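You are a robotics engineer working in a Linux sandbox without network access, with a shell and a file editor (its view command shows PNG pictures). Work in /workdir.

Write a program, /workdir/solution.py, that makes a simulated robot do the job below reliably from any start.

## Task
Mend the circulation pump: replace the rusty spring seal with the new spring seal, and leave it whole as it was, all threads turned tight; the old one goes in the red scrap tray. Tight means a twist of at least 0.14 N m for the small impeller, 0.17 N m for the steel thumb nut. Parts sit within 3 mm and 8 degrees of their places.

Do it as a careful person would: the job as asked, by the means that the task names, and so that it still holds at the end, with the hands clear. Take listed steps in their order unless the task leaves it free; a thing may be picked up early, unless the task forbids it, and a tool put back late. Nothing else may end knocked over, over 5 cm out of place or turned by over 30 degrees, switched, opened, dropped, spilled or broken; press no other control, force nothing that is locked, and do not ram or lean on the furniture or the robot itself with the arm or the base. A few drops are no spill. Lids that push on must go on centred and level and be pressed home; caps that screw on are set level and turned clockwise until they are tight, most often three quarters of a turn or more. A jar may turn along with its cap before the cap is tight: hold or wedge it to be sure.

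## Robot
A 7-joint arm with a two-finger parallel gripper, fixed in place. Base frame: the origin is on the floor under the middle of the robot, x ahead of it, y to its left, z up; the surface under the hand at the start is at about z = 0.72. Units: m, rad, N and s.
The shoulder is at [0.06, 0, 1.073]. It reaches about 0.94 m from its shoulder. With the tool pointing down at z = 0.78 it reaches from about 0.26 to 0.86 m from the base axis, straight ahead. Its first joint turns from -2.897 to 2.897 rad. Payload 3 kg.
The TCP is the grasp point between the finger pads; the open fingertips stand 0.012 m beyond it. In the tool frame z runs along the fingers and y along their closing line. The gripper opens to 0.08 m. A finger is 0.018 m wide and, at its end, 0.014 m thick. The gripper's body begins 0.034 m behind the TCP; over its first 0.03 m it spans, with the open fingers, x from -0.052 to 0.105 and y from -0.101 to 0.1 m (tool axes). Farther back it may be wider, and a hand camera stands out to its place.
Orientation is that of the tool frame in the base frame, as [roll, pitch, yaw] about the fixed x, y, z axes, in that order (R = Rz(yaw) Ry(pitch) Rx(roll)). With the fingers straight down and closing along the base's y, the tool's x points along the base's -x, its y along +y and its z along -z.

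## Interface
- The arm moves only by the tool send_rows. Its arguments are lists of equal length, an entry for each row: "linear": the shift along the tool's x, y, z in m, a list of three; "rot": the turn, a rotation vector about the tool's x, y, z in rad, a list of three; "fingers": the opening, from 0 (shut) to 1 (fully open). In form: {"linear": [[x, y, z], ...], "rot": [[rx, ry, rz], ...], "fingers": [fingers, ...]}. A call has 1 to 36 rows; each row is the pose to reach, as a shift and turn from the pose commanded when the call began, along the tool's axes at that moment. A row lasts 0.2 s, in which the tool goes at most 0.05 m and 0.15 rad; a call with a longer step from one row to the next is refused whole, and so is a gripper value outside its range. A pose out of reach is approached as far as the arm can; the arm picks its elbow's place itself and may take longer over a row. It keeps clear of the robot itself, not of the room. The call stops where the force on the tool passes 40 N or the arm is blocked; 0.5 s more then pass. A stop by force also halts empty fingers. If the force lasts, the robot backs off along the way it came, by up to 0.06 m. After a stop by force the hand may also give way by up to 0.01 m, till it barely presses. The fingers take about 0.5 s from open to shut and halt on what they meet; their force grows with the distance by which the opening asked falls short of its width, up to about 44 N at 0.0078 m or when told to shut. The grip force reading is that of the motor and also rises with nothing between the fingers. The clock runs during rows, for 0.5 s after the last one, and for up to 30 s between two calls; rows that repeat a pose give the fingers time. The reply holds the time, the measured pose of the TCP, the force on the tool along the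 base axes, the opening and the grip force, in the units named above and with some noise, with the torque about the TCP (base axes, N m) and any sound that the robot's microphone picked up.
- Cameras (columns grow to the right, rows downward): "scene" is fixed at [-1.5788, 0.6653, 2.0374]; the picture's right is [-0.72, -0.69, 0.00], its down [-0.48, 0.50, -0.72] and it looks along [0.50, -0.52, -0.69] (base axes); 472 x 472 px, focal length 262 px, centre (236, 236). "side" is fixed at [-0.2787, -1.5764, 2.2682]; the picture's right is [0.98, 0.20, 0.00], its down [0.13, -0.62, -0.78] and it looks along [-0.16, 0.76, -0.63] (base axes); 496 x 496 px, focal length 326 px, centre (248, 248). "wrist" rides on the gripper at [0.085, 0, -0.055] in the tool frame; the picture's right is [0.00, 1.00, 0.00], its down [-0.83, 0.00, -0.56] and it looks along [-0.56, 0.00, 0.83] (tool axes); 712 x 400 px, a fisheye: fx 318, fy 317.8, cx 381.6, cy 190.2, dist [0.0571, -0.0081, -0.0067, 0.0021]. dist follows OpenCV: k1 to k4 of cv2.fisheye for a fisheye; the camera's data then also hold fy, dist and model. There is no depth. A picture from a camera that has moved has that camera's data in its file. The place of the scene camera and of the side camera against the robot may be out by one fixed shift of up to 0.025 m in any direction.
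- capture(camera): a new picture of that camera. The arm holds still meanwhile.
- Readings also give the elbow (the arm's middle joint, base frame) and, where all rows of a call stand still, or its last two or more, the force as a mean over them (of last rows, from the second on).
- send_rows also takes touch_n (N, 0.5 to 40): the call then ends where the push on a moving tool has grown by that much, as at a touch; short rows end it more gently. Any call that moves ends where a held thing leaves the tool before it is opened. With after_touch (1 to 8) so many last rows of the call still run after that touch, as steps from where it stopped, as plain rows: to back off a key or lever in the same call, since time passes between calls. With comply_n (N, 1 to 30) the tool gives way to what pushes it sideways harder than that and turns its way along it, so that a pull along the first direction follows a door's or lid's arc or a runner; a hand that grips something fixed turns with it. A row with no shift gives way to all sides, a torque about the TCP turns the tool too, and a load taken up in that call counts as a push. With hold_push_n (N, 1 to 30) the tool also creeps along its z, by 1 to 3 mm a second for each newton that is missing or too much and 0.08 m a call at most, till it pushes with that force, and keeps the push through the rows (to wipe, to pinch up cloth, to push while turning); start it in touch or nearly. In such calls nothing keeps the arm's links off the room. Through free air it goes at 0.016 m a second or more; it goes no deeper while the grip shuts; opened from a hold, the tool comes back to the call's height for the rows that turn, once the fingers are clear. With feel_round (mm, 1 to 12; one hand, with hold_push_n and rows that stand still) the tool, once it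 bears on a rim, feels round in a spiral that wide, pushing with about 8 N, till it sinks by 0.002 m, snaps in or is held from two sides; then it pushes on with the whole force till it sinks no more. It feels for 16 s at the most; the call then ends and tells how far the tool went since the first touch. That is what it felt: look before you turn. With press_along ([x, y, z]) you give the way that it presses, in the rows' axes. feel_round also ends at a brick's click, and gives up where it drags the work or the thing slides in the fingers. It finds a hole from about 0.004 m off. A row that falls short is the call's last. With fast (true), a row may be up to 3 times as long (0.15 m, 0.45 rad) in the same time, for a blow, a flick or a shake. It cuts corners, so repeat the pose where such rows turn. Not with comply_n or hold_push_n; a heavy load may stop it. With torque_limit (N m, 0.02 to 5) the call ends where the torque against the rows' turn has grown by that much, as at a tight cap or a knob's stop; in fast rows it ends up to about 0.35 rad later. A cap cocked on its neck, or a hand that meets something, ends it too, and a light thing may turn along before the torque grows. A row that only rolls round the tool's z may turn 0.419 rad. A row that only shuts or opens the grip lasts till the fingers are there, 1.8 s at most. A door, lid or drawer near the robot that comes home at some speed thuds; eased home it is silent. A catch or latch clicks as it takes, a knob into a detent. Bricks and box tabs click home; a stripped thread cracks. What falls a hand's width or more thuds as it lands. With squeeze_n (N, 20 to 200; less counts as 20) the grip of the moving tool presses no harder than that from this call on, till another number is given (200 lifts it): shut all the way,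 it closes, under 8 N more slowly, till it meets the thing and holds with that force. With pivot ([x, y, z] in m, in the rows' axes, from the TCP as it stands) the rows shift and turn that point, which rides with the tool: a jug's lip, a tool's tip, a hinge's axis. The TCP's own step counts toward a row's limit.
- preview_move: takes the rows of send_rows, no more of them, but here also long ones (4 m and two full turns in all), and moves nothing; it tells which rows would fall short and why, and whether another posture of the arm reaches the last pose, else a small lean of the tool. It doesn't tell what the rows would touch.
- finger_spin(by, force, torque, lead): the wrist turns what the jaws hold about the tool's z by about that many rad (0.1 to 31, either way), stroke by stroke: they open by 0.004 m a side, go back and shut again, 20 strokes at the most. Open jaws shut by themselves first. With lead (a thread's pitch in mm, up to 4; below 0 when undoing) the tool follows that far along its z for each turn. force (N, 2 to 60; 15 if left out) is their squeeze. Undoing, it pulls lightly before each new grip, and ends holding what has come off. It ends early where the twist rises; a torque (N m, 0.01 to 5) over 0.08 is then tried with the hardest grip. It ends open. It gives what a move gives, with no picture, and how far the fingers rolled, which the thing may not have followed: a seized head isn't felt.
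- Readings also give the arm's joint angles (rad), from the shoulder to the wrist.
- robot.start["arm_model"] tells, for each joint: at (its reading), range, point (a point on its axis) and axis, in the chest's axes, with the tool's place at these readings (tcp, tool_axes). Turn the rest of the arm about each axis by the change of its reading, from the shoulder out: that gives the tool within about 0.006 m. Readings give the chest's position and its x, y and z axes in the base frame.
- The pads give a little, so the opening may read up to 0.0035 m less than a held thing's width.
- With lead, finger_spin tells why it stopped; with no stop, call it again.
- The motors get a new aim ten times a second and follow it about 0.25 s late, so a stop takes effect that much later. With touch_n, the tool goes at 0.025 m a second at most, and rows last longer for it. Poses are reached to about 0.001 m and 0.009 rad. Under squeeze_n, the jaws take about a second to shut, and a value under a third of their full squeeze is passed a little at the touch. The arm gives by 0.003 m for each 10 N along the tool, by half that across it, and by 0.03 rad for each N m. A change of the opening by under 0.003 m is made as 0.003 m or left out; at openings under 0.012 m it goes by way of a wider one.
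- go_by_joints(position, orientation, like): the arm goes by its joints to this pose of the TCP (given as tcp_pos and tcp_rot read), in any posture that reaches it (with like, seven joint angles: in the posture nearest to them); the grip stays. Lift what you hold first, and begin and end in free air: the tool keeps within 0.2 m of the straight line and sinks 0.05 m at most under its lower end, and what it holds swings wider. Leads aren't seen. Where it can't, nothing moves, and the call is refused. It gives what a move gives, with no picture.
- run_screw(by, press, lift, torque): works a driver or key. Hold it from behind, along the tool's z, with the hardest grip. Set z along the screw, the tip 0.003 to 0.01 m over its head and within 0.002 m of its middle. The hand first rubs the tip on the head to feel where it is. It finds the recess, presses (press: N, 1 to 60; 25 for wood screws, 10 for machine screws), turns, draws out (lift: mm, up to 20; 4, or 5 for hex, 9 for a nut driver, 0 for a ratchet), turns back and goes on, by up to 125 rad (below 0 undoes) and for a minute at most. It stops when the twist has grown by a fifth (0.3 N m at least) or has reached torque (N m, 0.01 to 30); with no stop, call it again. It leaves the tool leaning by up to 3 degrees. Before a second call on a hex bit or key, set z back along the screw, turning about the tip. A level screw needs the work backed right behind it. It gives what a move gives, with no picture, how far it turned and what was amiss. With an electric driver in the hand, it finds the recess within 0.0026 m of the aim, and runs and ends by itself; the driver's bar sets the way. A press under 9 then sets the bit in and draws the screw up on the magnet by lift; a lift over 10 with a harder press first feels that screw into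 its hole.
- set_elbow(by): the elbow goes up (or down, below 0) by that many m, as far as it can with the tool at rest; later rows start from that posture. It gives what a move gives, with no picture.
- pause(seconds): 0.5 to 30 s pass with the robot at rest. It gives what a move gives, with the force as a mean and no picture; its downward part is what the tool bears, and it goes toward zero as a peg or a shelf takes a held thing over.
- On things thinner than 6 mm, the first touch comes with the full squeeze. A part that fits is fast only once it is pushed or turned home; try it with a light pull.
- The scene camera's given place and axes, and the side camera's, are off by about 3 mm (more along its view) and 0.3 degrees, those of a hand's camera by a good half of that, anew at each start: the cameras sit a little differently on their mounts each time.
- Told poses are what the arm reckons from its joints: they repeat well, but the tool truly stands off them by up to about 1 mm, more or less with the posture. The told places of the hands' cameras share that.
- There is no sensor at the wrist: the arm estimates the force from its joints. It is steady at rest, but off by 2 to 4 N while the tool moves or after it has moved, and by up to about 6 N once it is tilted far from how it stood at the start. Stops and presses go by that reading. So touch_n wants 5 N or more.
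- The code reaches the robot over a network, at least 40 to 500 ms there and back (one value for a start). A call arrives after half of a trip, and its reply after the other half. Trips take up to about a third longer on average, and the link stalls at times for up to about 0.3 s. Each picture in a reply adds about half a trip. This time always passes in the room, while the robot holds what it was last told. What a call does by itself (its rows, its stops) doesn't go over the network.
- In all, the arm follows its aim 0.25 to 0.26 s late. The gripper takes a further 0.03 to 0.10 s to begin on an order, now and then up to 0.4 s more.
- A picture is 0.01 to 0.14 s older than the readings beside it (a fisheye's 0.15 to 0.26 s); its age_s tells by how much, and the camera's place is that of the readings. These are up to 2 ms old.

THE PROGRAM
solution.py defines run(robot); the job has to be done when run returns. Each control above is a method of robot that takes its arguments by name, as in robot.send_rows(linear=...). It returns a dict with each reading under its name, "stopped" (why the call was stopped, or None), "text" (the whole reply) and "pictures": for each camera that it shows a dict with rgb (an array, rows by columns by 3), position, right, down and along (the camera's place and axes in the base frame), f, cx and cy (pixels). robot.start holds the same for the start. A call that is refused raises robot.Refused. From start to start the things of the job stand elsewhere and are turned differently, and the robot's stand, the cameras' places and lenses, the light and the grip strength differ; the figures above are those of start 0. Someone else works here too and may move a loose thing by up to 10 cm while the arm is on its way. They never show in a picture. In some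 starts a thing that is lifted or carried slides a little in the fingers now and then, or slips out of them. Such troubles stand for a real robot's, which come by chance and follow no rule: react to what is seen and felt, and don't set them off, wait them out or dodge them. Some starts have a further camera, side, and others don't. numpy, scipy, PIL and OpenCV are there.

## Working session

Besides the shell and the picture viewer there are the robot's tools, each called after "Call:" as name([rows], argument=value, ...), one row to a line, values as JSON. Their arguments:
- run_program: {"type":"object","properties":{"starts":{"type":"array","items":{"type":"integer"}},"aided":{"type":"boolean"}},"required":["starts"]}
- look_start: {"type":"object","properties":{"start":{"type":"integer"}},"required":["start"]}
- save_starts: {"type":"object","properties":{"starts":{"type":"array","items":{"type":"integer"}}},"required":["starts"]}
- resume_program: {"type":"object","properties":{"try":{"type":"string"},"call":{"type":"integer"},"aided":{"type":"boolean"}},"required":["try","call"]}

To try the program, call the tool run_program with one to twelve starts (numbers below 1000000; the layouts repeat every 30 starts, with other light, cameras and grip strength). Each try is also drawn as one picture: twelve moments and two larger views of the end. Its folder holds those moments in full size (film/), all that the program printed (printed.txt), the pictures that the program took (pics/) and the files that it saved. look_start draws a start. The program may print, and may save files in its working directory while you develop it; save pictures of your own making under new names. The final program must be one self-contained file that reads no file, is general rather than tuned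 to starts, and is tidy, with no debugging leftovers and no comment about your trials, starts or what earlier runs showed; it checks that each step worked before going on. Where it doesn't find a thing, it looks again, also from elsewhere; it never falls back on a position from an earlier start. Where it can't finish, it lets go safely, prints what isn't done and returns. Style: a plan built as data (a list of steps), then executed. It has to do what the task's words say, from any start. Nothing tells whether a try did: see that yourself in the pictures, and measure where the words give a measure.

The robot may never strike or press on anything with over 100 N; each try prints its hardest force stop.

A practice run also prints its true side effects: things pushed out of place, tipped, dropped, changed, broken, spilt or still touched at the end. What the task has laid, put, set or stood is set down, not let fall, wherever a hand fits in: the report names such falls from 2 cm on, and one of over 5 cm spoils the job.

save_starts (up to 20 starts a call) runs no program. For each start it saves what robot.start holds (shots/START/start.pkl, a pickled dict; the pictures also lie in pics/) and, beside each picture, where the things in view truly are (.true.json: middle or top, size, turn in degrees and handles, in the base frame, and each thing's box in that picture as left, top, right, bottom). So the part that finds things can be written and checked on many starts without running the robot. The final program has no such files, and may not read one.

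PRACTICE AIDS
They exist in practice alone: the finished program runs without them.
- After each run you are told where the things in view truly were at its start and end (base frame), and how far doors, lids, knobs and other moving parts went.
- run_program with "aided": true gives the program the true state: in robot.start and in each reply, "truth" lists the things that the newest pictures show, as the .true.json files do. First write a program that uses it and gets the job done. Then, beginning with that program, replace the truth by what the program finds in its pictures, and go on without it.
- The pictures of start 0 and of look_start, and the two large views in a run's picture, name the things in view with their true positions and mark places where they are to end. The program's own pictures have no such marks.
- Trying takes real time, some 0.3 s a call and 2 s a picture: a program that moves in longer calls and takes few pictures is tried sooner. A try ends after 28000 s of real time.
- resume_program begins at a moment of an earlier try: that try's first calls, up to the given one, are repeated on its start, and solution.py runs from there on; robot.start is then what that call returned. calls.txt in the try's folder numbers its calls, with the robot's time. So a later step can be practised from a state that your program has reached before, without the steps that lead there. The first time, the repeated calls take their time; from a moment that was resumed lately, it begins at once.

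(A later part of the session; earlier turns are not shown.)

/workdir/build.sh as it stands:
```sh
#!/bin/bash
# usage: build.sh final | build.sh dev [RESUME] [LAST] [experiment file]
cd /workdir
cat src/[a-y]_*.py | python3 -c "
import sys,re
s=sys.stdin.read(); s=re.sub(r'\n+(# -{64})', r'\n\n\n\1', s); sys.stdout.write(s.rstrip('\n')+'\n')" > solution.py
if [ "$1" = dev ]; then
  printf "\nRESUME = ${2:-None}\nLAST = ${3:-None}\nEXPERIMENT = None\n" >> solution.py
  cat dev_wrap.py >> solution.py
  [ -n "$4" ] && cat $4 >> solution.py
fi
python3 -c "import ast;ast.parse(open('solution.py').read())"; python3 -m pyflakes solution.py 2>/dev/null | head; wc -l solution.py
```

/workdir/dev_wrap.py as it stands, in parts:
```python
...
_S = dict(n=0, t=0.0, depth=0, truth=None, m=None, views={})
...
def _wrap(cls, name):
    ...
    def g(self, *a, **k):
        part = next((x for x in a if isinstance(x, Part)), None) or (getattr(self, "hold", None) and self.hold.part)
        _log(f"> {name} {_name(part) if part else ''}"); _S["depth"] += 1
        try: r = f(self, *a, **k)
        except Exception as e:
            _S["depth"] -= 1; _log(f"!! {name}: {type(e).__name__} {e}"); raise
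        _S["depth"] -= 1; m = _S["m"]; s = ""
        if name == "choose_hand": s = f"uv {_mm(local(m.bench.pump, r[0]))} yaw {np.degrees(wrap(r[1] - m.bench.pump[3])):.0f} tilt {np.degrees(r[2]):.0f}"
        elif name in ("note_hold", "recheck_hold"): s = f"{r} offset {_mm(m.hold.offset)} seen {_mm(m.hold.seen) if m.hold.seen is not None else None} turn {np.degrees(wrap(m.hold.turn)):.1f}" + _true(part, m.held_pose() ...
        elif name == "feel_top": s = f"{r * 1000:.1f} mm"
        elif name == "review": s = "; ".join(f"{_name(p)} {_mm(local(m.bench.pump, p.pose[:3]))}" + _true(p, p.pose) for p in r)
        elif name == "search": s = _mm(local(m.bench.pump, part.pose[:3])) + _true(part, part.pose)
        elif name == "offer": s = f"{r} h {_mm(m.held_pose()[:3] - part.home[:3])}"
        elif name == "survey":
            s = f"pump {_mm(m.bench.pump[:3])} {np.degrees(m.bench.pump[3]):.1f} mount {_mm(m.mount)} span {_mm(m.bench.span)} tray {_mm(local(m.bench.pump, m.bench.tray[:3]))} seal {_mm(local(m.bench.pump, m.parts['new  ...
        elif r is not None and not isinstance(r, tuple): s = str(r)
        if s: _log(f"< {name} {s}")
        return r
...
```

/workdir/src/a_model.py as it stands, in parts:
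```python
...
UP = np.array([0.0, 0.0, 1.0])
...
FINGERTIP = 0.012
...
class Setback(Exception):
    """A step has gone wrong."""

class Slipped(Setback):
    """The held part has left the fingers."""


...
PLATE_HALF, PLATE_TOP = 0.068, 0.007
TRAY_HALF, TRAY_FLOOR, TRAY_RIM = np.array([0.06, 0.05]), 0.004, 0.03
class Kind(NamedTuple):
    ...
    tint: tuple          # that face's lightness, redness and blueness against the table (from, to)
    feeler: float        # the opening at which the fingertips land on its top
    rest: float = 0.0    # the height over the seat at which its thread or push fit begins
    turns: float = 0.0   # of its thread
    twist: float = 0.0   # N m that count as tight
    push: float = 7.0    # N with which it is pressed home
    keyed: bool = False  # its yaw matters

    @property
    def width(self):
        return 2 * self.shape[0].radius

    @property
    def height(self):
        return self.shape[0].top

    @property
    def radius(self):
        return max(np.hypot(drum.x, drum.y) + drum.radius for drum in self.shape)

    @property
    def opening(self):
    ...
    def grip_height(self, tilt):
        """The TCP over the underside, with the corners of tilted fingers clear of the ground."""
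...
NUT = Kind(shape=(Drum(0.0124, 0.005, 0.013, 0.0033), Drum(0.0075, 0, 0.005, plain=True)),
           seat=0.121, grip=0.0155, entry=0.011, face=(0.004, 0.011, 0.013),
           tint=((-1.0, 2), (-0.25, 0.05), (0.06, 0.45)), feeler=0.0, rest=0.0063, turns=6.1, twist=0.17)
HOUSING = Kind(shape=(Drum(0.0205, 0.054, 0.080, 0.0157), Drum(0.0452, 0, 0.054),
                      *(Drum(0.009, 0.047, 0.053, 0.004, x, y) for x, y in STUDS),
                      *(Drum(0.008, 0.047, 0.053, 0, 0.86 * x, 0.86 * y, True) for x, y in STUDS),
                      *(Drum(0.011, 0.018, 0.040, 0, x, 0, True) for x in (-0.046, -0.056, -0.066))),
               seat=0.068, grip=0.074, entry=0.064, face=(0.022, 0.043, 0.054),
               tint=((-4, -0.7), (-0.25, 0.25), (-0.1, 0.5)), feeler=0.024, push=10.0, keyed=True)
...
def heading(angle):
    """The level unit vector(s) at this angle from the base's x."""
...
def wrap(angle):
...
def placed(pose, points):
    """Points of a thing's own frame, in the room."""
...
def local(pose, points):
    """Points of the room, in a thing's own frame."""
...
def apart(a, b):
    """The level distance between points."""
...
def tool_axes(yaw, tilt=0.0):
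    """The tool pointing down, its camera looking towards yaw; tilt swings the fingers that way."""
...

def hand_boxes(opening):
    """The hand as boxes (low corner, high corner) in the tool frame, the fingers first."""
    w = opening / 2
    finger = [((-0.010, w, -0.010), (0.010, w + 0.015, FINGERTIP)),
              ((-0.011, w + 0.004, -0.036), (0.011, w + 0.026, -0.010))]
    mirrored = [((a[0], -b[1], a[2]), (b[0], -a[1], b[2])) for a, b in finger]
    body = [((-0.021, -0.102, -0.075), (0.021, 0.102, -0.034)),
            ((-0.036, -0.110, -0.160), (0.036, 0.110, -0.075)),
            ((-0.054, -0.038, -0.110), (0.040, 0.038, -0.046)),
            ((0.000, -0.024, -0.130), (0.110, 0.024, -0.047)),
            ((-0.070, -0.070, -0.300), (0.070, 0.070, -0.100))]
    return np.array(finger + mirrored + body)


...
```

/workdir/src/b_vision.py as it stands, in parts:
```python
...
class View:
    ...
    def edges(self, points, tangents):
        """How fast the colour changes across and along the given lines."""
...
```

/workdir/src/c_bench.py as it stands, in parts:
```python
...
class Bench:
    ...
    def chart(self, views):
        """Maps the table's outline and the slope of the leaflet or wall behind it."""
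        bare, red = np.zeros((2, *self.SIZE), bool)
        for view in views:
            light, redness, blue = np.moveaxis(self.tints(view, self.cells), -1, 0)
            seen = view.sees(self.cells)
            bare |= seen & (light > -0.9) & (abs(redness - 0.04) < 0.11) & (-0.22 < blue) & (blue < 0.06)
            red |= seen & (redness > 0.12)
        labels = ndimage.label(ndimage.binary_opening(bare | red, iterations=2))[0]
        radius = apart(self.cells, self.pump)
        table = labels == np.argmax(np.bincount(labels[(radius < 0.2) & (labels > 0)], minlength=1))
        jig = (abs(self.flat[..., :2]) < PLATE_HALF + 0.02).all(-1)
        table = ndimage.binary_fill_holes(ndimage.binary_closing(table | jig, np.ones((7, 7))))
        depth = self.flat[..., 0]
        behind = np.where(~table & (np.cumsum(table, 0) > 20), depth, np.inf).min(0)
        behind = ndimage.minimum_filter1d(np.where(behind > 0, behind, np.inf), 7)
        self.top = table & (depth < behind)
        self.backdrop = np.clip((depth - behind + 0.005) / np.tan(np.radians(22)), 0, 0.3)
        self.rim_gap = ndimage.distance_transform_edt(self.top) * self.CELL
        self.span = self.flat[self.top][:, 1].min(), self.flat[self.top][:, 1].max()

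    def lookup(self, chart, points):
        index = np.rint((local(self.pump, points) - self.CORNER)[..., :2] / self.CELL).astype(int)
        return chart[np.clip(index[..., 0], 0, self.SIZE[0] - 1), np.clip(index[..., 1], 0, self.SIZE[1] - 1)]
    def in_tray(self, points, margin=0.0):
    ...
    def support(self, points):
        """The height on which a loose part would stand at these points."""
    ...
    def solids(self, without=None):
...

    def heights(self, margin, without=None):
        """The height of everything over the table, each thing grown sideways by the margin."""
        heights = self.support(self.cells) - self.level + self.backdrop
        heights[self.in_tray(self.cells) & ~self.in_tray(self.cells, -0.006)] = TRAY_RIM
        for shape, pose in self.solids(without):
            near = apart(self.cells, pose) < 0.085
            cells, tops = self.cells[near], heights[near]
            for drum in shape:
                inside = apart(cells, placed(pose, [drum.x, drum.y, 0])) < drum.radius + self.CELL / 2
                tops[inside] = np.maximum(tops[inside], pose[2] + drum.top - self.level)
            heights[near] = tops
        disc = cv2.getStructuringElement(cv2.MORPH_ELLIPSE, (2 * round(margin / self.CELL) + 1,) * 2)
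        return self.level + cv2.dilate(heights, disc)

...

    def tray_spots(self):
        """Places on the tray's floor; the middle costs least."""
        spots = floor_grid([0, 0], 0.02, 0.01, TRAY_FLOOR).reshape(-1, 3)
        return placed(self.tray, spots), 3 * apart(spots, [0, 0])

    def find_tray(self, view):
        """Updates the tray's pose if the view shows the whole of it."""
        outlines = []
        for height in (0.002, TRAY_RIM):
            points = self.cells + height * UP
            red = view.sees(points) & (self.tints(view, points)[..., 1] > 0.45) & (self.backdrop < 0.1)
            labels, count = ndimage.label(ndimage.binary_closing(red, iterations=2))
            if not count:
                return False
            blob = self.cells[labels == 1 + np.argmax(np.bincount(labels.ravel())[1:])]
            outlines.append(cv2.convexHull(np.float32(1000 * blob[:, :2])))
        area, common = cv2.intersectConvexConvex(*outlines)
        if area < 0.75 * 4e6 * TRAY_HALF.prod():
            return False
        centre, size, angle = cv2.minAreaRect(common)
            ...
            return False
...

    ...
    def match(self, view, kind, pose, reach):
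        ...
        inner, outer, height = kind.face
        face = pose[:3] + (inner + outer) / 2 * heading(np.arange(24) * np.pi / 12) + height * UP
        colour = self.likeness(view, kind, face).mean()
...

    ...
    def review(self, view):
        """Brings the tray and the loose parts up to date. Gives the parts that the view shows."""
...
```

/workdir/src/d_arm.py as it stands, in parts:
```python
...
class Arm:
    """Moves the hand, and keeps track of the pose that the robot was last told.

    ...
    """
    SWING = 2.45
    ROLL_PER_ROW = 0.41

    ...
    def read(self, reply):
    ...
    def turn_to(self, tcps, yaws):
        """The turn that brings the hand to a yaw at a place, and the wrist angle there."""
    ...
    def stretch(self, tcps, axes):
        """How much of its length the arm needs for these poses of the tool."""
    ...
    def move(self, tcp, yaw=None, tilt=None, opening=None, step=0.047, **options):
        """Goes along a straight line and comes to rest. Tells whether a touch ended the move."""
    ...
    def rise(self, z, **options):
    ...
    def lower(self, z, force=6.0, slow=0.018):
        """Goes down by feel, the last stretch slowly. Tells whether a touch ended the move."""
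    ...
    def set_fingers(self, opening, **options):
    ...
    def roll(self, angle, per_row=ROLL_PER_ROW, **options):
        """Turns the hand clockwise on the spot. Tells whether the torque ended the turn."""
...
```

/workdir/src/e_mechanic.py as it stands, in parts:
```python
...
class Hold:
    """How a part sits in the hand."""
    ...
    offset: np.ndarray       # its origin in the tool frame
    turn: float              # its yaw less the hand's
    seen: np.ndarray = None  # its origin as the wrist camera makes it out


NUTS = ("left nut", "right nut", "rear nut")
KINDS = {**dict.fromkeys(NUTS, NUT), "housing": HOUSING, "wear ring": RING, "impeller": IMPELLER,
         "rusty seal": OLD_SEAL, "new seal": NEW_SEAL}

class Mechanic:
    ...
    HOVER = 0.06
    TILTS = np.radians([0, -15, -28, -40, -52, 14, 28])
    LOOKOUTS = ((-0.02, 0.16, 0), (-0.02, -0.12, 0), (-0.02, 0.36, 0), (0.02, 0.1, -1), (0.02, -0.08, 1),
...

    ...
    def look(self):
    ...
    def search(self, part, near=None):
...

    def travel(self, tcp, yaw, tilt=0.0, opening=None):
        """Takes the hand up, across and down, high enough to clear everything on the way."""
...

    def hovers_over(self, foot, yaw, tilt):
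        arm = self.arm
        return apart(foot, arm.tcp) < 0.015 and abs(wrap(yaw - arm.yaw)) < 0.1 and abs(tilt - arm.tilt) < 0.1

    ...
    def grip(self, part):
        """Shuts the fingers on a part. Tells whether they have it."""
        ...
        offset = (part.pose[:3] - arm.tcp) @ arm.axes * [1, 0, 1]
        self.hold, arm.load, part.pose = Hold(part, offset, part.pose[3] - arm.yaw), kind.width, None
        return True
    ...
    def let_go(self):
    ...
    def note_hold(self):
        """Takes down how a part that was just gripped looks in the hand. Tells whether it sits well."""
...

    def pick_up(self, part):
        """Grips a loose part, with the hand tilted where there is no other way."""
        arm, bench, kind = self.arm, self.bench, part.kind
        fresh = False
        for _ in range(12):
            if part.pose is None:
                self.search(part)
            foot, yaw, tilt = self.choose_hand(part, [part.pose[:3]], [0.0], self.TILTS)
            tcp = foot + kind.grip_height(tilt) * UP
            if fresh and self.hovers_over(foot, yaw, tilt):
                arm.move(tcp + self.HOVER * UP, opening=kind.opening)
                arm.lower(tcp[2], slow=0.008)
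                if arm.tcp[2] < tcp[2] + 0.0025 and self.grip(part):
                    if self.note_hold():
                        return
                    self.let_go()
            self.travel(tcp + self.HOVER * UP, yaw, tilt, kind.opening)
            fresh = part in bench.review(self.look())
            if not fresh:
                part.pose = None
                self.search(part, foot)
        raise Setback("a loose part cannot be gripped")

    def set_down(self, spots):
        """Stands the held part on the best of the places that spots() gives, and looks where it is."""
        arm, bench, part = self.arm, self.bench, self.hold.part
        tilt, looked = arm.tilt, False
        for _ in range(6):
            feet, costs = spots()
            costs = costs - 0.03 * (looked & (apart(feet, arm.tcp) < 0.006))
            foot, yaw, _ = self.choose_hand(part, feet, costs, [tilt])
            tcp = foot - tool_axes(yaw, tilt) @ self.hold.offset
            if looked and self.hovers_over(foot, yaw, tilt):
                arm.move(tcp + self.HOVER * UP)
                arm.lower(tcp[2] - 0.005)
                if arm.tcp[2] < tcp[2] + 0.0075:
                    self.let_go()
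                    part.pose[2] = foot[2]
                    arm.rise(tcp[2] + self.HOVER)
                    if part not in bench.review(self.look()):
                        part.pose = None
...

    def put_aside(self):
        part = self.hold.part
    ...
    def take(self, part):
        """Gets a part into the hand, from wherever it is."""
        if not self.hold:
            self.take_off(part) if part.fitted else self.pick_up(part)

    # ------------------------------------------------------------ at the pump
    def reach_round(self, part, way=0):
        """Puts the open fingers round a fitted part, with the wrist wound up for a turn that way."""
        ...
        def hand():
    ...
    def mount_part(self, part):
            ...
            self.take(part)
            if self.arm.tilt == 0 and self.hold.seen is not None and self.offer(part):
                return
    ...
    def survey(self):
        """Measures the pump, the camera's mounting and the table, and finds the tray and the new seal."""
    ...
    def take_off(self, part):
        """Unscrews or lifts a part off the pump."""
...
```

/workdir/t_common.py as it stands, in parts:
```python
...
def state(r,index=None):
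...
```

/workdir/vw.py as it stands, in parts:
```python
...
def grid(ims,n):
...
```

View /workdir/v/a.png

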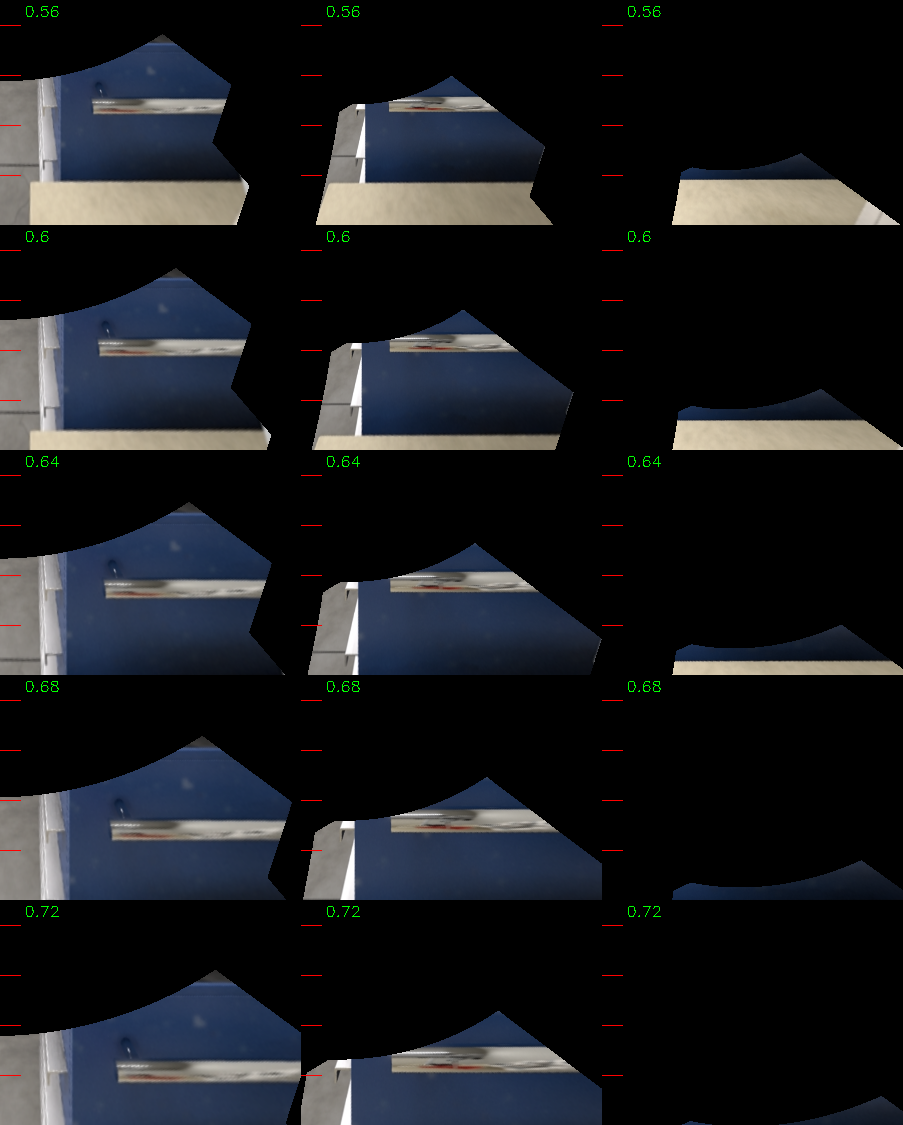

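```bash
cd /workdir && cp -r src src_018 && python3 - <<'E'
import re
def sub(f, a, b, n=1):
    s=open(f).read(); assert s.count(a)>=1, (f,a); 
    if n==1: assert s.count(a)==1,(f,a,s.count(a))
    open(f,'w').write(s.replace(a,b))
A='src/a_model.py'
s=open(A).read(); i=s.index('def hand_boxes')
s=s[:i]+'''def circle(radius, count=24):
    return radius * heading(np.arange(count) * 2 * np.pi / count)


def hand_boxes(opening):
    """The fingers, the palm and the camera as boxes (low corner, high corner) in the tool frame."""
    w = opening / 2
    finger = [((-0.010, w, -0.010), (0.010, w + 0.015, FINGERTIP)),
              ((-0.011, w + 0.004, -0.036), (0.011, w + 0.026, -0.010))]
    mirrored = [((a[0], -b[1], a[2]), (b[0], -a[1], b[2])) for a, b in finger]
    body = [((-0.021, -0.102, -0.075), (0.021, 0.102, -0.034)),
            ((-0.034, -0.109, -0.130), (0.034, 0.109, -0.075)),
            ((0.000, -0.024, -0.130), (0.110, 0.024, -0.047))]
    return np.array(finger + mirrored + body)


def hand_points(opening):
    """Points all over the surface of the hand and the wrist, in the tool frame."""
    points = []
    for low, high in hand_boxes(opening):
        counts = np.ceil((high - low) / 0.009).astype(int)
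        index = np.indices(counts + 1).reshape(3, -1).T
        points.append(low + (high - low) * index[((index == 0) | (index == counts)).any(1)] / counts)
    wrist = [(0.033, 0.046), (0.043, 0.046), *((0.053, back) for back in np.arange(0.046, 0.1, 0.009)),
             *((0.058, back) for back in np.arange(0.1, 0.16, 0.01)),
             *((0.070, back) for back in np.arange(0.16, 0.31, 0.03))]
    return np.concatenate(points + [circle(radius, 48) - back * UP for radius, back in wrist])
'''
open(A,'w').write(s)
sub(A,'''    @property
    def opening(self):''','''    @property
    def footprint(self):
        return max(drum.radius for drum in self.shape)

    @property
    def opening(self):''')
sub(A,'''    @property
    def radius(self):
        return max(np.hypot(drum.x, drum.y) + drum.radius for drum in self.shape)

''','')
C='src/c_bench.py'
sub(C,'''"""Maps the table's outline and the slope of the leaflet or wall behind it."""''','''"""Maps the table's outline, the slope of the leaflet behind it and the cabinet at its left end."""''')
sub(C,'''        self.top = table & (depth < behind)
        self.backdrop = np.clip((depth - behind + 0.005) / np.tan(np.radians(22)), 0, 0.3)
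        self.rim_gap = ndimage.distance_transform_edt(self.top) * self.CELL
        self.span = self.flat[self.top][:, 1].min(), self.flat[self.top][:, 1].max()
''','''        self.top = table & (depth < behind)
        self.rim_gap = ndimage.distance_transform_edt(self.top) * self.CELL
        self.span = np.percentile(self.flat[self.top][:, 1], [0.5, 99.5])
        self.backdrop = np.clip((depth - behind + 0.005) / np.tan(np.radians(22)), 0, 0.3)
        beyond = self.flat[..., 1] - self.span[1]
        self.backdrop = np.maximum(self.backdrop, np.select([beyond > 0.02, beyond > -0.025], [0.27, 0.17]))
''')
s=open(C).read(); i=s.index('    def heights(self'); j=s.index('    def tray_spots')
s=s[:i]+'''    def heights(self, margins, without=None):
        """The height of everything, with a layer for each margin by which things are grown."""
        heights = self.support(self.cells) - self.level + self.backdrop
        heights[self.in_tray(self.cells) & ~self.in_tray(self.cells, -0.006)] = TRAY_RIM
        for shape, pose in self.solids(without):
            near = apart(self.cells, pose) < 0.085
            cells, tops = self.cells[near], heights[near]
            for drum in shape:
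                inside = apart(cells, placed(pose, [drum.x, drum.y, 0])) < drum.radius + self.CELL / 2
                tops[inside] = np.maximum(tops[inside], pose[2] + drum.top - self.level)
            heights[near] = tops
        layers = []
        for margin in margins:
            disc = cv2.getStructuringElement(cv2.MORPH_ELLIPSE, (2 * round(margin / self.CELL) + 1,) * 2)
            layers.append(cv2.dilate(heights + margin * (heights > 0.02), disc))
        return self.level + np.stack(layers, -1)

    def clearance(self, heights, tcps, axes, points):
        """For each pose of the tool and each layer of heights, how far the given points stand over it."""
        room = tcps[:, None] + points @ np.swapaxes(axes, -1, -2)
        return (room[..., 2:] - self.lookup(heights, room)).min(1)

    def free_spots(self, part, shoulder):
        """Places on the table for a part. Those cost least that are near, roomy and far from the edges."""
        cells, gap, radius = self.cells[::4, ::4], self.rim_gap[::4, ::4], part.kind.footprint
        free = (gap > radius + 0.012) & ~self.in_tray(cells, radius + 0.01)
        free &= (abs(self.flat[::4, ::4, :2]) > PLATE_HALF + radius + 0.008).any(-1)
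        wishes = [(0.09, gap), (0.15, apart(cells, self.pump)), (apart(cells, shoulder), 0.68)]
        if part.kind is HOUSING:
            wishes.append((0.16, apart(cells, self.tray)))
        for other in self.parts:
            pose = other.spot if other.fitted else other.pose
            if other is not part and pose is not None:
                touching, kinds = radius + other.kind.footprint, (part.kind, other.kind)
                free &= other.fitted | (apart(cells, pose) > touching + 0.012)
                # The housing is in the palm's way; it is back on the pump when the nuts are fetched.
                wishes.append((0.18 if HOUSING in kinds and NUT not in kinds else touching + 0.045,
                               apart(cells, pose)))
        costs = apart(cells, part.home) + 3 * sum(np.maximum(least - given, 0) for least, given in wishes)
        return cells[free], costs[free]

'''+s[j:]
open(C,'w').write(s)
sub(C,"(inner + outer) / 2 * heading(np.arange(24) * np.pi / 12) + height * UP","circle((inner + outer) / 2) + height * UP")
sub(C,"& (self.backdrop < 0.1)","& (self.backdrop < 0.2)")

M='src/e_mechanic.py'
sub(M,'''    turn: float              # its yaw less the hand's
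''','''    turn: float              # its yaw less the hand's
    tilt: float              # the hand's tilt at which it is upright
''')
sub(M,"TILTS = np.radians([0, -15, -28, -40, -52, 14, 28])","TILTS = np.radians([0, -7, -14, -21, -30, -40, -52, 7, 14, 28])\n    MARGINS = {0.0: 99, 0.003: 0.5, 0.006: 0.15, 0.012: 0.08}  # room round the hand, and the cost of lacking it")
s=open(M).read(); i=s.index('    def travel(self'); j=s.index('    def hovers_over')
s=s[:i]+'''    def bulk(self, opening):
        """Points on the hand and under what it holds, in the tool frame."""
        hold, points = self.hold, [hand_points(opening)]
        for drum in hold.part.kind.shape if hold else ():
            rim = circle(drum.radius) + [drum.x, drum.y, max(drum.bottom, 0.004)]
            points.append(hold.offset + placed(np.array([0, 0, 0, hold.turn]), rim) @ tool_axes(0, hold.tilt))
        return np.concatenate(points)

    def travel(self, tcp, yaw, tilt=0.0, opening=None):
        """Takes the hand up, across and down, high enough to clear everything on the way."""
        arm, bench = self.arm, self.bench
        heights = bench.heights([0.012])
        if apart(tcp, arm.aim) > 0.03:  # a loose part may have been moved into the way
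            heights = np.maximum(heights, bench.level + HOUSING.height + 0.008)
        path = arm.path(tcp, yaw, tilt, 0.01)
        points = self.bulk(max(arm.opening, opening or 0))
        room = bench.clearance(heights, path[:, :3], tool_axes(path[:, 3], path[:, 4]), points)
        floor = (path[:, 2:3] - room).max() + 0.002
        if floor > arm.aim[2] + 0.001:
            arm.rise(floor)
        arm.move([*tcp[:2], max(tcp[2], floor)], yaw, tilt, opening)
        if floor > tcp[2] + 0.001:
            arm.move(tcp, step=0.035)

    def choose_hand(self, part, feet, costs, tilts, blocked=()):
        """The best foot for a part, and the hand's place, yaw and tilt to hold it there.

        blocked lists yaws and tilts at which the hand has met something.
        """
        arm, bench, kind = self.arm, self.bench, part.kind
        count = 24 if len(feet) > 1 else 60
        yaws, tilts = (grid.ravel() for grid in np.meshgrid(arm.yaw + np.arange(count) * 2 * np.pi / count, tilts))
        axes, points, heights = tool_axes(yaws, tilts), self.bulk(kind.opening), bench.heights(self.MARGINS, part)
        reach = -axes @ self.hold.offset if self.hold else kind.grip_height(tilts)[:, None] * UP
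        awkward = 0.3 * (tilts != 0) + 0.2 * abs(tilts)
        for yaw, tilt in blocked:
            awkward = awkward + np.exp(-(wrap(yaws - yaw) / 0.3) ** 2 - ((tilts - tilt) / 0.1) ** 2)
        best, choice = 90, None
        for index in np.argsort(costs)[:300]:
            if costs[index] + awkward.min() > best:
                break
            tcps = feet[index] + reach
            turns, wrists = arm.turn_to(tcps, yaws)
            able = (abs(wrists) < arm.WRIST_LIMIT) & (arm.stretch(tcps, axes) < 1)
            if kind.keyed and not self.hold:
                able &= abs(arm.turn_to(part.home, yaws + part.home[3] - part.pose[3])[1]) < arm.WRIST_LIMIT
            total = np.where(able, costs[index] + awkward + 0.01 * abs(turns) + 0.1 * (abs(wrists) > arm.SWING), 99)
            hopeful = total < best
            cramped = bench.clearance(heights, tcps[hopeful], axes[hopeful], points) < 0
            total[hopeful] += cramped @ list(self.MARGINS.values())
            pick = np.argmin(total)
            if total[pick] < best:
                best, choice = total[pick], (feet[index], tcps[pick], yaws[pick], tilts[pick])
        if choice is None:
            raise Cramped("there is no room for the hand")
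        return choice

'''+s[j:]
open(M,'w').write(s)
sub(M,'''    def hovers_over(self, foot, yaw, tilt):
        arm = self.arm
        return apart(foot, arm.tcp) < 0.015 and abs(wrap(yaw - arm.yaw)) < 0.1 and abs(tilt - arm.tilt) < 0.1''','''    def hovers_over(self, tcp, yaw, tilt):
        arm = self.arm
        return apart(tcp, arm.tcp) < 0.015 and abs(wrap(yaw - arm.yaw)) < 0.05 and abs(tilt - arm.tilt) < 0.05''')
sub(M,"self.hold, arm.load, part.pose = Hold(part, offset, part.pose[3] - arm.yaw), kind.width, None","self.hold, arm.load, part.pose = Hold(part, offset, part.pose[3] - arm.yaw, arm.tilt), kind.width, None")
s=open(M).read(); i=s.index('    def pick_up(self'); j=s.index('    def put_aside')
s=s[:i]+'''    def pick_up(self, part):
        """Grips a loose part, with the hand tilted where there is no other way."""
        arm, bench, kind = self.arm, self.bench, part.kind
        fresh, blocked = False, []
        for _ in range(12):
            if part.pose is None:
                self.search(part)
            foot, tcp, yaw, tilt = self.choose_hand(part, [part.pose[:3]], [0.0], self.TILTS, blocked)
            if fresh and self.hovers_over(tcp, yaw, tilt):
                arm.move(tcp + self.HOVER * UP, opening=kind.opening)
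                arm.lower(tcp[2], slow=0.008)
                if arm.tcp[2] > tcp[2] + 0.0025:
                    blocked.append((yaw, tilt))
                elif self.grip(part):
                    if self.note_hold():
                        return
                    self.let_go()
                arm.rise(tcp[2] + self.HOVER)
            else:
                self.travel(tcp + self.HOVER * UP, yaw, tilt, kind.opening)
            fresh = part in bench.review(self.look())
            if not fresh:
                part.pose = None
                self.search(part, foot)
        raise Setback("a loose part cannot be gripped")

    def set_down(self, spots):
        """Stands the held part on the best of the places that spots() gives, and looks where it is."""
        arm, bench, part = self.arm, self.bench, self.hold.part
        under, blocked = None, []
        for _ in range(8):
            feet, costs = spots()
            if under is not None:
                costs = costs - 0.03 * (apart(feet, under) < 0.006)
            foot, tcp, yaw, tilt = self.choose_hand(part, feet, costs, [self.hold.tilt], blocked)
            if under is not None and self.hovers_over(tcp, yaw, tilt):
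                arm.move(tcp + self.HOVER * UP)
                arm.lower(tcp[2] - 0.005)
                if arm.tcp[2] < tcp[2] + 0.0075:
                    self.let_go()
                    part.pose[2] = foot[2]
                    arm.rise(tcp[2] + self.HOVER)
                    if part not in bench.review(self.look()):
                        part.pose = None
                        self.search(part, foot)
                    return
                blocked.append((yaw, tilt))
                arm.rise(tcp[2] + self.HOVER)
            else:
                self.travel(tcp + self.HOVER * UP, yaw, tilt)
            bench.review(self.look())
            under = foot
        raise Setback("there is no place to set a part down")

'''+s[j:]
open(M,'w').write(s)
sub(M,'''        if not self.hold:
            self.take_off(part) if part.fitted else self.pick_up(part)
''','''        housing = self.parts["housing"]
        if self.hold and self.hold.part is not part:
            self.put_aside()
        if part.fitted:
            self.take_off(part)
        elif not self.hold:
            try:
                self.pick_up(part)
            except Cramped:
                if part is housing or housing.fitted or apart(housing.pose, part.pose) > 0.19:
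                    raise
                self.pick_up(housing)
                self.put_aside()
                self.pick_up(part)
''')
sub(M,"if self.arm.tilt == 0 and self.hold.seen","if self.hold.tilt == 0 and self.hold.seen")
sub(A,'''class Slipped(Setback):''','''class Cramped(Setback):
    """There is no room for the hand."""


class Slipped(Setback):''')
D='src/d_arm.py'
sub(D,"    SWING = 2.45\n","    SWING, WRIST_LIMIT = 2.45, 2.68\n")
W='dev_wrap.py'
sub(W,"yaw {np.degrees(wrap(r[1] - m.bench.pump[3])):.0f} tilt {np.degrees(r[2]):.0f}","yaw {np.degrees(wrap(r[2] - m.bench.pump[3])):.0f} tilt {np.degrees(r[3]):.0f}")
E
cat > t13.py <<'E'
"offline dry run of all the picks and set-downs on surveyed layouts"
from t_common import *
import sys
def fresh(r):
    m=state(r,1); b=m.bench
    b.span=np.percentile(b.flat[b.top][:,1],[0.5,99.5]); beyond=b.flat[...,1]-b.span[1]
    b.backdrop=np.maximum(b.backdrop,np.select([beyond>0.02,beyond>-0.025],[0.27,0.17])); return m
def go(m,tcp,yaw):
    a=m.arm; turn,w=a.turn_to(tcp,yaw); a.tcp=a.aim=tcp; a.yaw=a.yaw+turn; a.wrist=w
def info(m,part,c):
    foot,tcp,yaw,tilt=c; b=m.bench; ms=(0,.003,.006,.012)
    ok=b.clearance(b.heights(ms,part),tcp[None],tool_axes(yaw,tilt)[None],m.bulk(part.kind.opening))[0]>=0
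    u,v=np.round(local(b.pump,foot)[:2]*1000).astype(int)
    return f"({u},{v})"+(f"t{np.degrees(tilt):.0f}" if tilt else "")+("" if ok.all() else f"m{ms[ok.sum()-1]*1000:.0f}")
def put(m,part,tilt=0,spots=None):
    k=part.kind; part.pose=None; part.fitted=False
    m.hold=Hold(part,(-k.grip_height(tilt)*UP)@tool_axes(0,tilt),0.0,tilt)
    c=m.choose_hand(part,*(spots or m.bench.free_spots(part,m.arm.shoulder)),[tilt]); s=info(m,part,c); go(m,c[1],c[2]); m.hold=None
    part.pose=np.array([*c[0],c[2]]); return s
def pick(m,part):
    c=m.choose_hand(part,[part.pose[:3]],[0.0],m.TILTS); s=info(m,part,c); go(m,c[1],c[2])
    if c[3]: s+='>'+put(m,part,c[3])+'>'+pick(m,part)
    return s
def dry(m,out):
    P=m.parts; h=P['housing']; f,c=m.bench.free_spots(h,m.arm.shoulder); h.spot=f[np.argmin(c)]
    for n in (*NUTS,'housing','wear ring','impeller'):
        go(m,P[n].home[:3],m.bench.pump[3]); out.append(n[0:2]+put(m,P[n]))
    out.append('scrap'+put(m,P['rusty seal'],0,m.bench.tray_spots())+' |')
    for n in ('new seal','impeller','wear ring','housing',*NUTS):
        s=pick(m,P[n]); out.append(n[:2]+(s if n=='new seal' or 'm' in s or 't' in s else '')); P[n].pose=P[n].home.copy(); P[n].fitted=True; go(m,P[n].home[:3],m.bench.pump[3])
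if __name__=='__main__':
  for r in sys.argv[1:] or sorted(f.split('/')[1] for f in glob.glob('runs/01[89]_*/states.pkl')):
    m=fresh(r); out=[]; t=time.time()
    try: dry(m,out)
    except Setback as e: out.append('FAIL')
    print(r[4:],' '.join(out),f'{time.time()-t:.0f}s',flush=True)
E
python3 t13.py
```

```text
start0 le(-52,148) ri(20,148) re(-16,208) ho(-52,-128) we(44,232) im(-100,112) scrap(-22,390)m6 | ne(-4,290) im we ho le ri re 3s
start14 le(32,148) ri(56,-116) re(80,196) ho(-52,-128) we(20,244) im(-52,304) scrap(-76,162)m6 | ne(102,86)m6 im we ho le ri re 2s
start26 le(80,136) ri(-52,-128) re(68,-116) ho(-28,148) we(128,-56) im(20,-152) scrap(40,335)m6 | ne(111,26)t-14m3>(-112,-92)t-14>(-112,-92) im we ho le ri re 3s
start12 le(44,148) ri(-52,-128) re(44,220) ho(-64,136) we(-28,316) im(32,-116) scrap(82,293)m6 | ne(118,142) im we ho le ri re 3s
start13 le(-52,148) ri(8,148) re(-16,220) ho(-52,-128) we(-52,292) im(-100,112) scrap(66,267)m6 | ne(87,114) im we ho le ri re 3s
start15 le(32,148) ri(-52,-128) re(92,124) ho(56,-128) we(-40,184) im(-28,280) scrap(87,277)m6 | ne(-47,109)t14>(-52,112)t14>(-52,112)m3 im we ho le ri re 3s
start17 le(-52,148) ri(32,148) re(-4,208) ho(-52,-128) we(68,232) im(-52,268) scrap(18,351)m6 | ne(109,165) im we ho le ri re 3s
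start2 le(-52,172) ri(-88,112) re(-52,244) ho(-76,-128) we(8,184) im(-100,196) scrap(-47,338)m6 | ne(-13,111)m3 im we ho le ri re 3s
start21 le(-52,148) ri(44,-116) re(80,112) ho(-64,-128) we(-4,208) im(68,268) scrap(-64,392)m6 | ne(77,180) im we ho le ri re 3s
start25 le(-4,148) ri(-52,220) re(-52,292) ho(-52,-128) we(-100,88) im(80,124) scrap(51,245)m6 | ne(-81,157) im we ho le ri re 3s
start29 le(8,148) ri(92,124) re(68,196) ho(-52,-128) we(-40,208) im(-40,304) scrap(84,294)m6 | ne(-63,132) im we ho le ri re 3s
start3 le(-52,148) ri(-4,196) re(8,124) ho(-64,-128) we(-52,256) im(-100,112) scrap(-11,375)m6 | ne(81,155) im we ho le ri re 3s
start7 le(56,172) ri(20,232) re(-40,268) ho(-64,-128) we(68,100) im(44,316) scrap(-33,171)m6 | ne(136,138)m6 im we ho le ri re 3s
start8 le(20,124) ri(-100,100) re(-28,292) ho(-52,-128) we(-52,364) im(44,268) scrap(-50,201)m6 | ne(82,184) im we ho le ri(-100,100)m6 re 3s
start9 le(-52,148) ri(-4,196) re(8,124) ho(-64,-128) we(-52,256) im(-100,112) scrap(40,321)m6 | ne(68,192) im we ho le ri re 3s
```

```bash
cd /workdir && cat > ed.py <<'E'
def sub(f, a, b):
    f={'A':'src/a_model.py','B':'src/b_vision.py','C':'src/c_bench.py','D':'src/d_arm.py','M':'src/e_mechanic.py','P':'src/f_plan.py','W':'dev_wrap.py'}[f]
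    s=open(f).read(); assert s.count(a)==1,(f,a,s.count(a)); open(f,'w').write(s.replace(a,b))
def between(f, a, b, new):
    f={'A':'src/a_model.py','B':'src/b_vision.py','C':'src/c_bench.py','D':'src/d_arm.py','M':'src/e_mechanic.py','P':'src/f_plan.py','W':'dev_wrap.py'}[f]
    s=open(f).read(); i=s.index(a); j=s.index(b,i+1) if b else len(s); open(f,'w').write(s[:i]+new+s[j:])
E
python3 - <<'E'
from ed import *
between('C','        wishes = [(0.09, gap)','        return cells[free]','''
        def short(distances, wanted):
            return np.maximum(wanted - distances, 0)

        costs = apart(cells, part.home) + 8 * short(gap, 0.09) + 8 * short(apart(cells, self.pump), 0.145)
        costs += 4 * short(0.68, apart(cells, shoulder))
        if part.kind is HOUSING:
            costs += 4 * short(apart(cells, self.tray), 0.16)
        for other in self.parts:
            pose = other.spot if other.fitted else other.pose
            if other is not part and pose is not None:
                touching, kinds = radius + other.kind.footprint, (part.kind, other.kind)
                free &= other.fitted | (apart(cells, pose) > touching + 0.012)
                # The housing is in the palm's way, but it is back on the pump when the nuts are fetched.
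                in_the_way = HOUSING in kinds and NUT not in kinds
                costs += 4 * short(apart(cells, pose), 0.18 if in_the_way else touching + 0.04)
''')
E
python3 t13.py
```

```text
start0 le(32,196) ri(-52,-128) re(-28,232) ho(-52,136) we(32,-140) im(80,400) scrap(-22,390)m6 | ne(-4,290) im we ho le ri re 3s
start14 le(32,148) ri(56,-128) re(80,196) ho(-52,-128) we(20,232) im(-52,280) scrap(-76,162)m6 | ne(102,86)m6 im we ho le ri re 3s
start26 le(44,148) ri(-52,-128) re(68,208) ho(-52,136) we(56,-128) im(128,-68) scrap(40,335)m6 | ne(111,26)t-14m3>(-52,304)t-14>(-52,304) im we ho le ri re 3s
start12 le(44,148) ri(-52,-128) re(20,208) ho(-52,136) we(-28,316) im(20,388) scrap(82,293)m6 | ne(118,142) im we ho le ri re 3s
start13 le(-52,136) ri(8,160) re(-40,208) ho(-52,-128) we(-40,280) im(-40,376) scrap(66,267)m6 | ne(87,114) im we ho le ri re 3s
start15 le(8,148) ri(-52,-128) re(92,124) ho(56,-128) we(-52,184) im(-28,268) scrap(87,277)m6 | ne(-47,109)t14>(68,184)t14>(68,184) im we ho le ri re 3s
start17 le(44,148) ri(-52,-128) re(20,208) ho(-52,136) we(80,256) im(32,-128) scrap(18,351)m6 | ne(109,165) im we ho le ri re 3s
start2 le(-52,160) ri(-52,220) re(8,172) ho(-64,-128) we(-88,112) im(32,244) scrap(-47,338)m6 | ne(-13,111)m3 im we ho le ri re 3s
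start21 le(-52,136) ri(20,148) re(80,124) ho(-52,-128) we(-28,208) im(44,256) scrap(-64,392)m6 | ne(77,180) im we ho le ri re 3s
start25 le(-16,148) ri(-52,220) re(-52,292) ho(-52,-128) we(56,124) im(-52,364) scrap(51,245)m6 | ne(-81,157) im we ho le ri re 3s
start29 le(8,148) ri(92,124) re(68,184) ho(-52,-128) we(-40,208) im(-40,304) scrap(84,294)m6 | ne(-63,132) im we ho le ri re 3s
start3 le(-52,136) ri(-4,184) re(-52,232) ho(-64,-128) we(20,136) im(20,256) scrap(-11,375)m6 | ne(81,155) im we ho le ri re 3s
start7 le(56,172) ri(20,232) re(44,292) ho(-64,-128) we(-52,268) im(-16,352) scrap(-33,171)m6 | ne(136,138)m6 im we ho le ri re 3s
start8 le(-28,292) ri(20,148)m6 re(-52,352) ho(-52,-128) we(32,268) im(-100,112) scrap(-50,201)m6 | ne(82,184) im we ho le ri(20,148)m6 re 3s
start9 le(-52,136) ri(-4,184) re(-52,232) ho(-64,-128) we(20,136) im(-52,364) scrap(40,321)m6 | ne(68,192) im we ho le ri re 3s
```

```bash
cd /workdir && python3 - <<'E'
from ed import *
sub('C',"costs = apart(cells, part.home) + 8 * short(gap, 0.09)","costs = 0.6 * apart(cells, part.home) + 8 * short(gap, 0.09)")
E
cat > t14.py <<'E'
from t13 import *
for r,name in (('018_start26','new seal'),('019_start13','left nut')):
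    m=fresh(r); b=m.bench; P=m.parts
    part=P[name]; P['new seal'].pose=None
    if name=='new seal':
        for p in P.values(): p.pose=None
    print(r,name)
    for u in np.arange(.2,-.14,-.025):
        s=''
        for v in np.arange(.525,-.21,-.025):
            f=placed(b.pump,[u,v,0]); f[2]=b.support(f)
            if b.lookup(b.rim_gap,f)<0.013 or apart(f,b.pump)<0.062 or (b.in_tray(f,.012) and not b.in_tray(f,-.017)): s+='  '; continue
            part.pose=np.array([*f,0]); go(m,b.pump[:3],b.pump[3])
            try: c=m.choose_hand(part,[f],[0.0],m.TILTS); i=info(m,part,c); s+=('t' if c[3] else '.')+(i[-1] if 'm' in i else ' ')
            except Setback: s+='X '
        print(f'{u:6.3f} '+s,flush=True)
E
time python3 t14.py
```

```text
018_start26 new seal
 0.200                                         X t .6. . t t t t   
 0.175                                         X t6. . . . . t t   
 0.150   X                       X t0t3t3t0t0X t6.3. . . . . . .   
 0.125   X X X X t3t3t3  .0t6t t .3.3.3.6.6.6.3.6.3.6. . . . . .   
 0.100   X X X t0t6        .0. . . . . . . t6t3t3t0t3.3. . . . .   
 0.075 X X X X t6    .0X   .3. . . . . . .6.3X X X X t3.3. . . .   
 0.050 X X t0.6.   X t3.6    . . . . . . .6t3t3      t6t3.6. . .   
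 0.025 X X t0.6. .0  .3t3X   .6. . . . . t t3          t3t . . .   
 0.000 X X t0.6. .   X .0    . . . . . . t t3          t3t . . .   
-0.025 X X t3.6. . .3    .0. . . . . . . t t0          X t . . .   
-0.050 X X t .6. . . . . . . . . . . . . t t0t0      X t0t . . .   
-0.075 X X t .6. . . . . . . . . . . . . .3t t3t3t3t3t3t .3. . .   
-0.100 X X t .6. . . . . . . . . . . . . . .6.3t t t t .6. . . .   
-0.125 X X t .6. . . . . . . . . . . . . . . . . . . . . . . . .   
019_start13 left nut
 0.200 X X                                       X X X X X X X X   
 0.175 X X X                 X X X X t0t0t0X X X X X X X X X X X   
 0.150 X X X X X t6t3t3t3t3  t0t3t6t t t t t3t0t0X X X X t0t6t6X   
 0.125 X X X X t6t6t6t3t3      t0t6t t t t t0X X X X X t3t t t t   
 0.100 X X X t6t t t6t6    X     .6. . . .3.3X X X X X t0t t t t   
 0.075 X X t6t t t .     X .3.3    . . . . t6X X X X X .3. t t t   
 0.050 X X t t . . . .6    .3t0X   . . . .6t3X       X t3.6. . .   
 0.025 X X t .3. . . . .3    X   .3. . . t6t3          t3t . . .   
 0.000 X X t .3. . . . . .3    .3. . . . t t0          X t . . .   
-0.025 X X t .3. . . . . . . . . . . . .6t X           X t .6. .   
-0.050 X X t .3. . . . . . . . . . . . .6t X X       X X t .6. .   
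-0.075 X X t .3. . . . . . . . . . . . . t t t0X X X t0t6t . . .   
-0.100 X X t .3. . . . . . . . . . . . . . .3t t6t6t3t t . . . .   
-0.125 X X t .3. . . . . . . . . . . . . . . .6t t t .6. . . . .   
real	2m10.773s
user	1m58.393s
sys	0m9.798s
```

```bash
cd /workdir && cat > ex11.py <<'E'
def _ex(m):
    m.survey(); a = m.arm; part = m.parts["left nut"]; kind = part.kind
    last = {}
    rd = Arm.read
    def read(self, reply): last.update(reply); rd(self, reply)
    Arm.read = read
    def nut():
        m.look(); t = min((t for t in _S["truth"] if "nut" in t["name"]), key=lambda t: apart(t["centre"], part.home)); return t["yaw"]
    def home(): a.set_fingers(kind.opening); a.roll(-a.SWING - a.wrist)
    def probe(limit, shut):
        a.set_fingers(kind.opening); a.roll(0.1)
        if shut: a.set_fingers(0.0)
        w = a.wrist; r = a.roll(0.3, 0.03, torque_limit=limit); return round(a.wrist - w, 2) if r else "-"
    m.reach_round(part, 1); print("at first", nut())
    a.set_fingers(kind.width - 0.005); a.roll(2.4); print("light", last["grip_force"], nut()); home()
    for per in (0.41, 0.12, 0.04, 0.41):
        a.set_fingers(0.0); a.roll(min(4.0, 35 * per), per); print("hard", per, last["grip_force"], nut()); home()
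    for limit in (0.25, 0.32, 0.4, 0.5):
        print("tight", limit, [probe(limit, True) for _ in range(4)], nut()); home()
    for limit in (0.07, 0.12, 0.18):
        print("free", limit, [probe(limit, False) for _ in range(6)]); home()
EXPERIMENT = _ex
E
./build.sh dev None None ex11.py
```

```text
1410 solution.py
```

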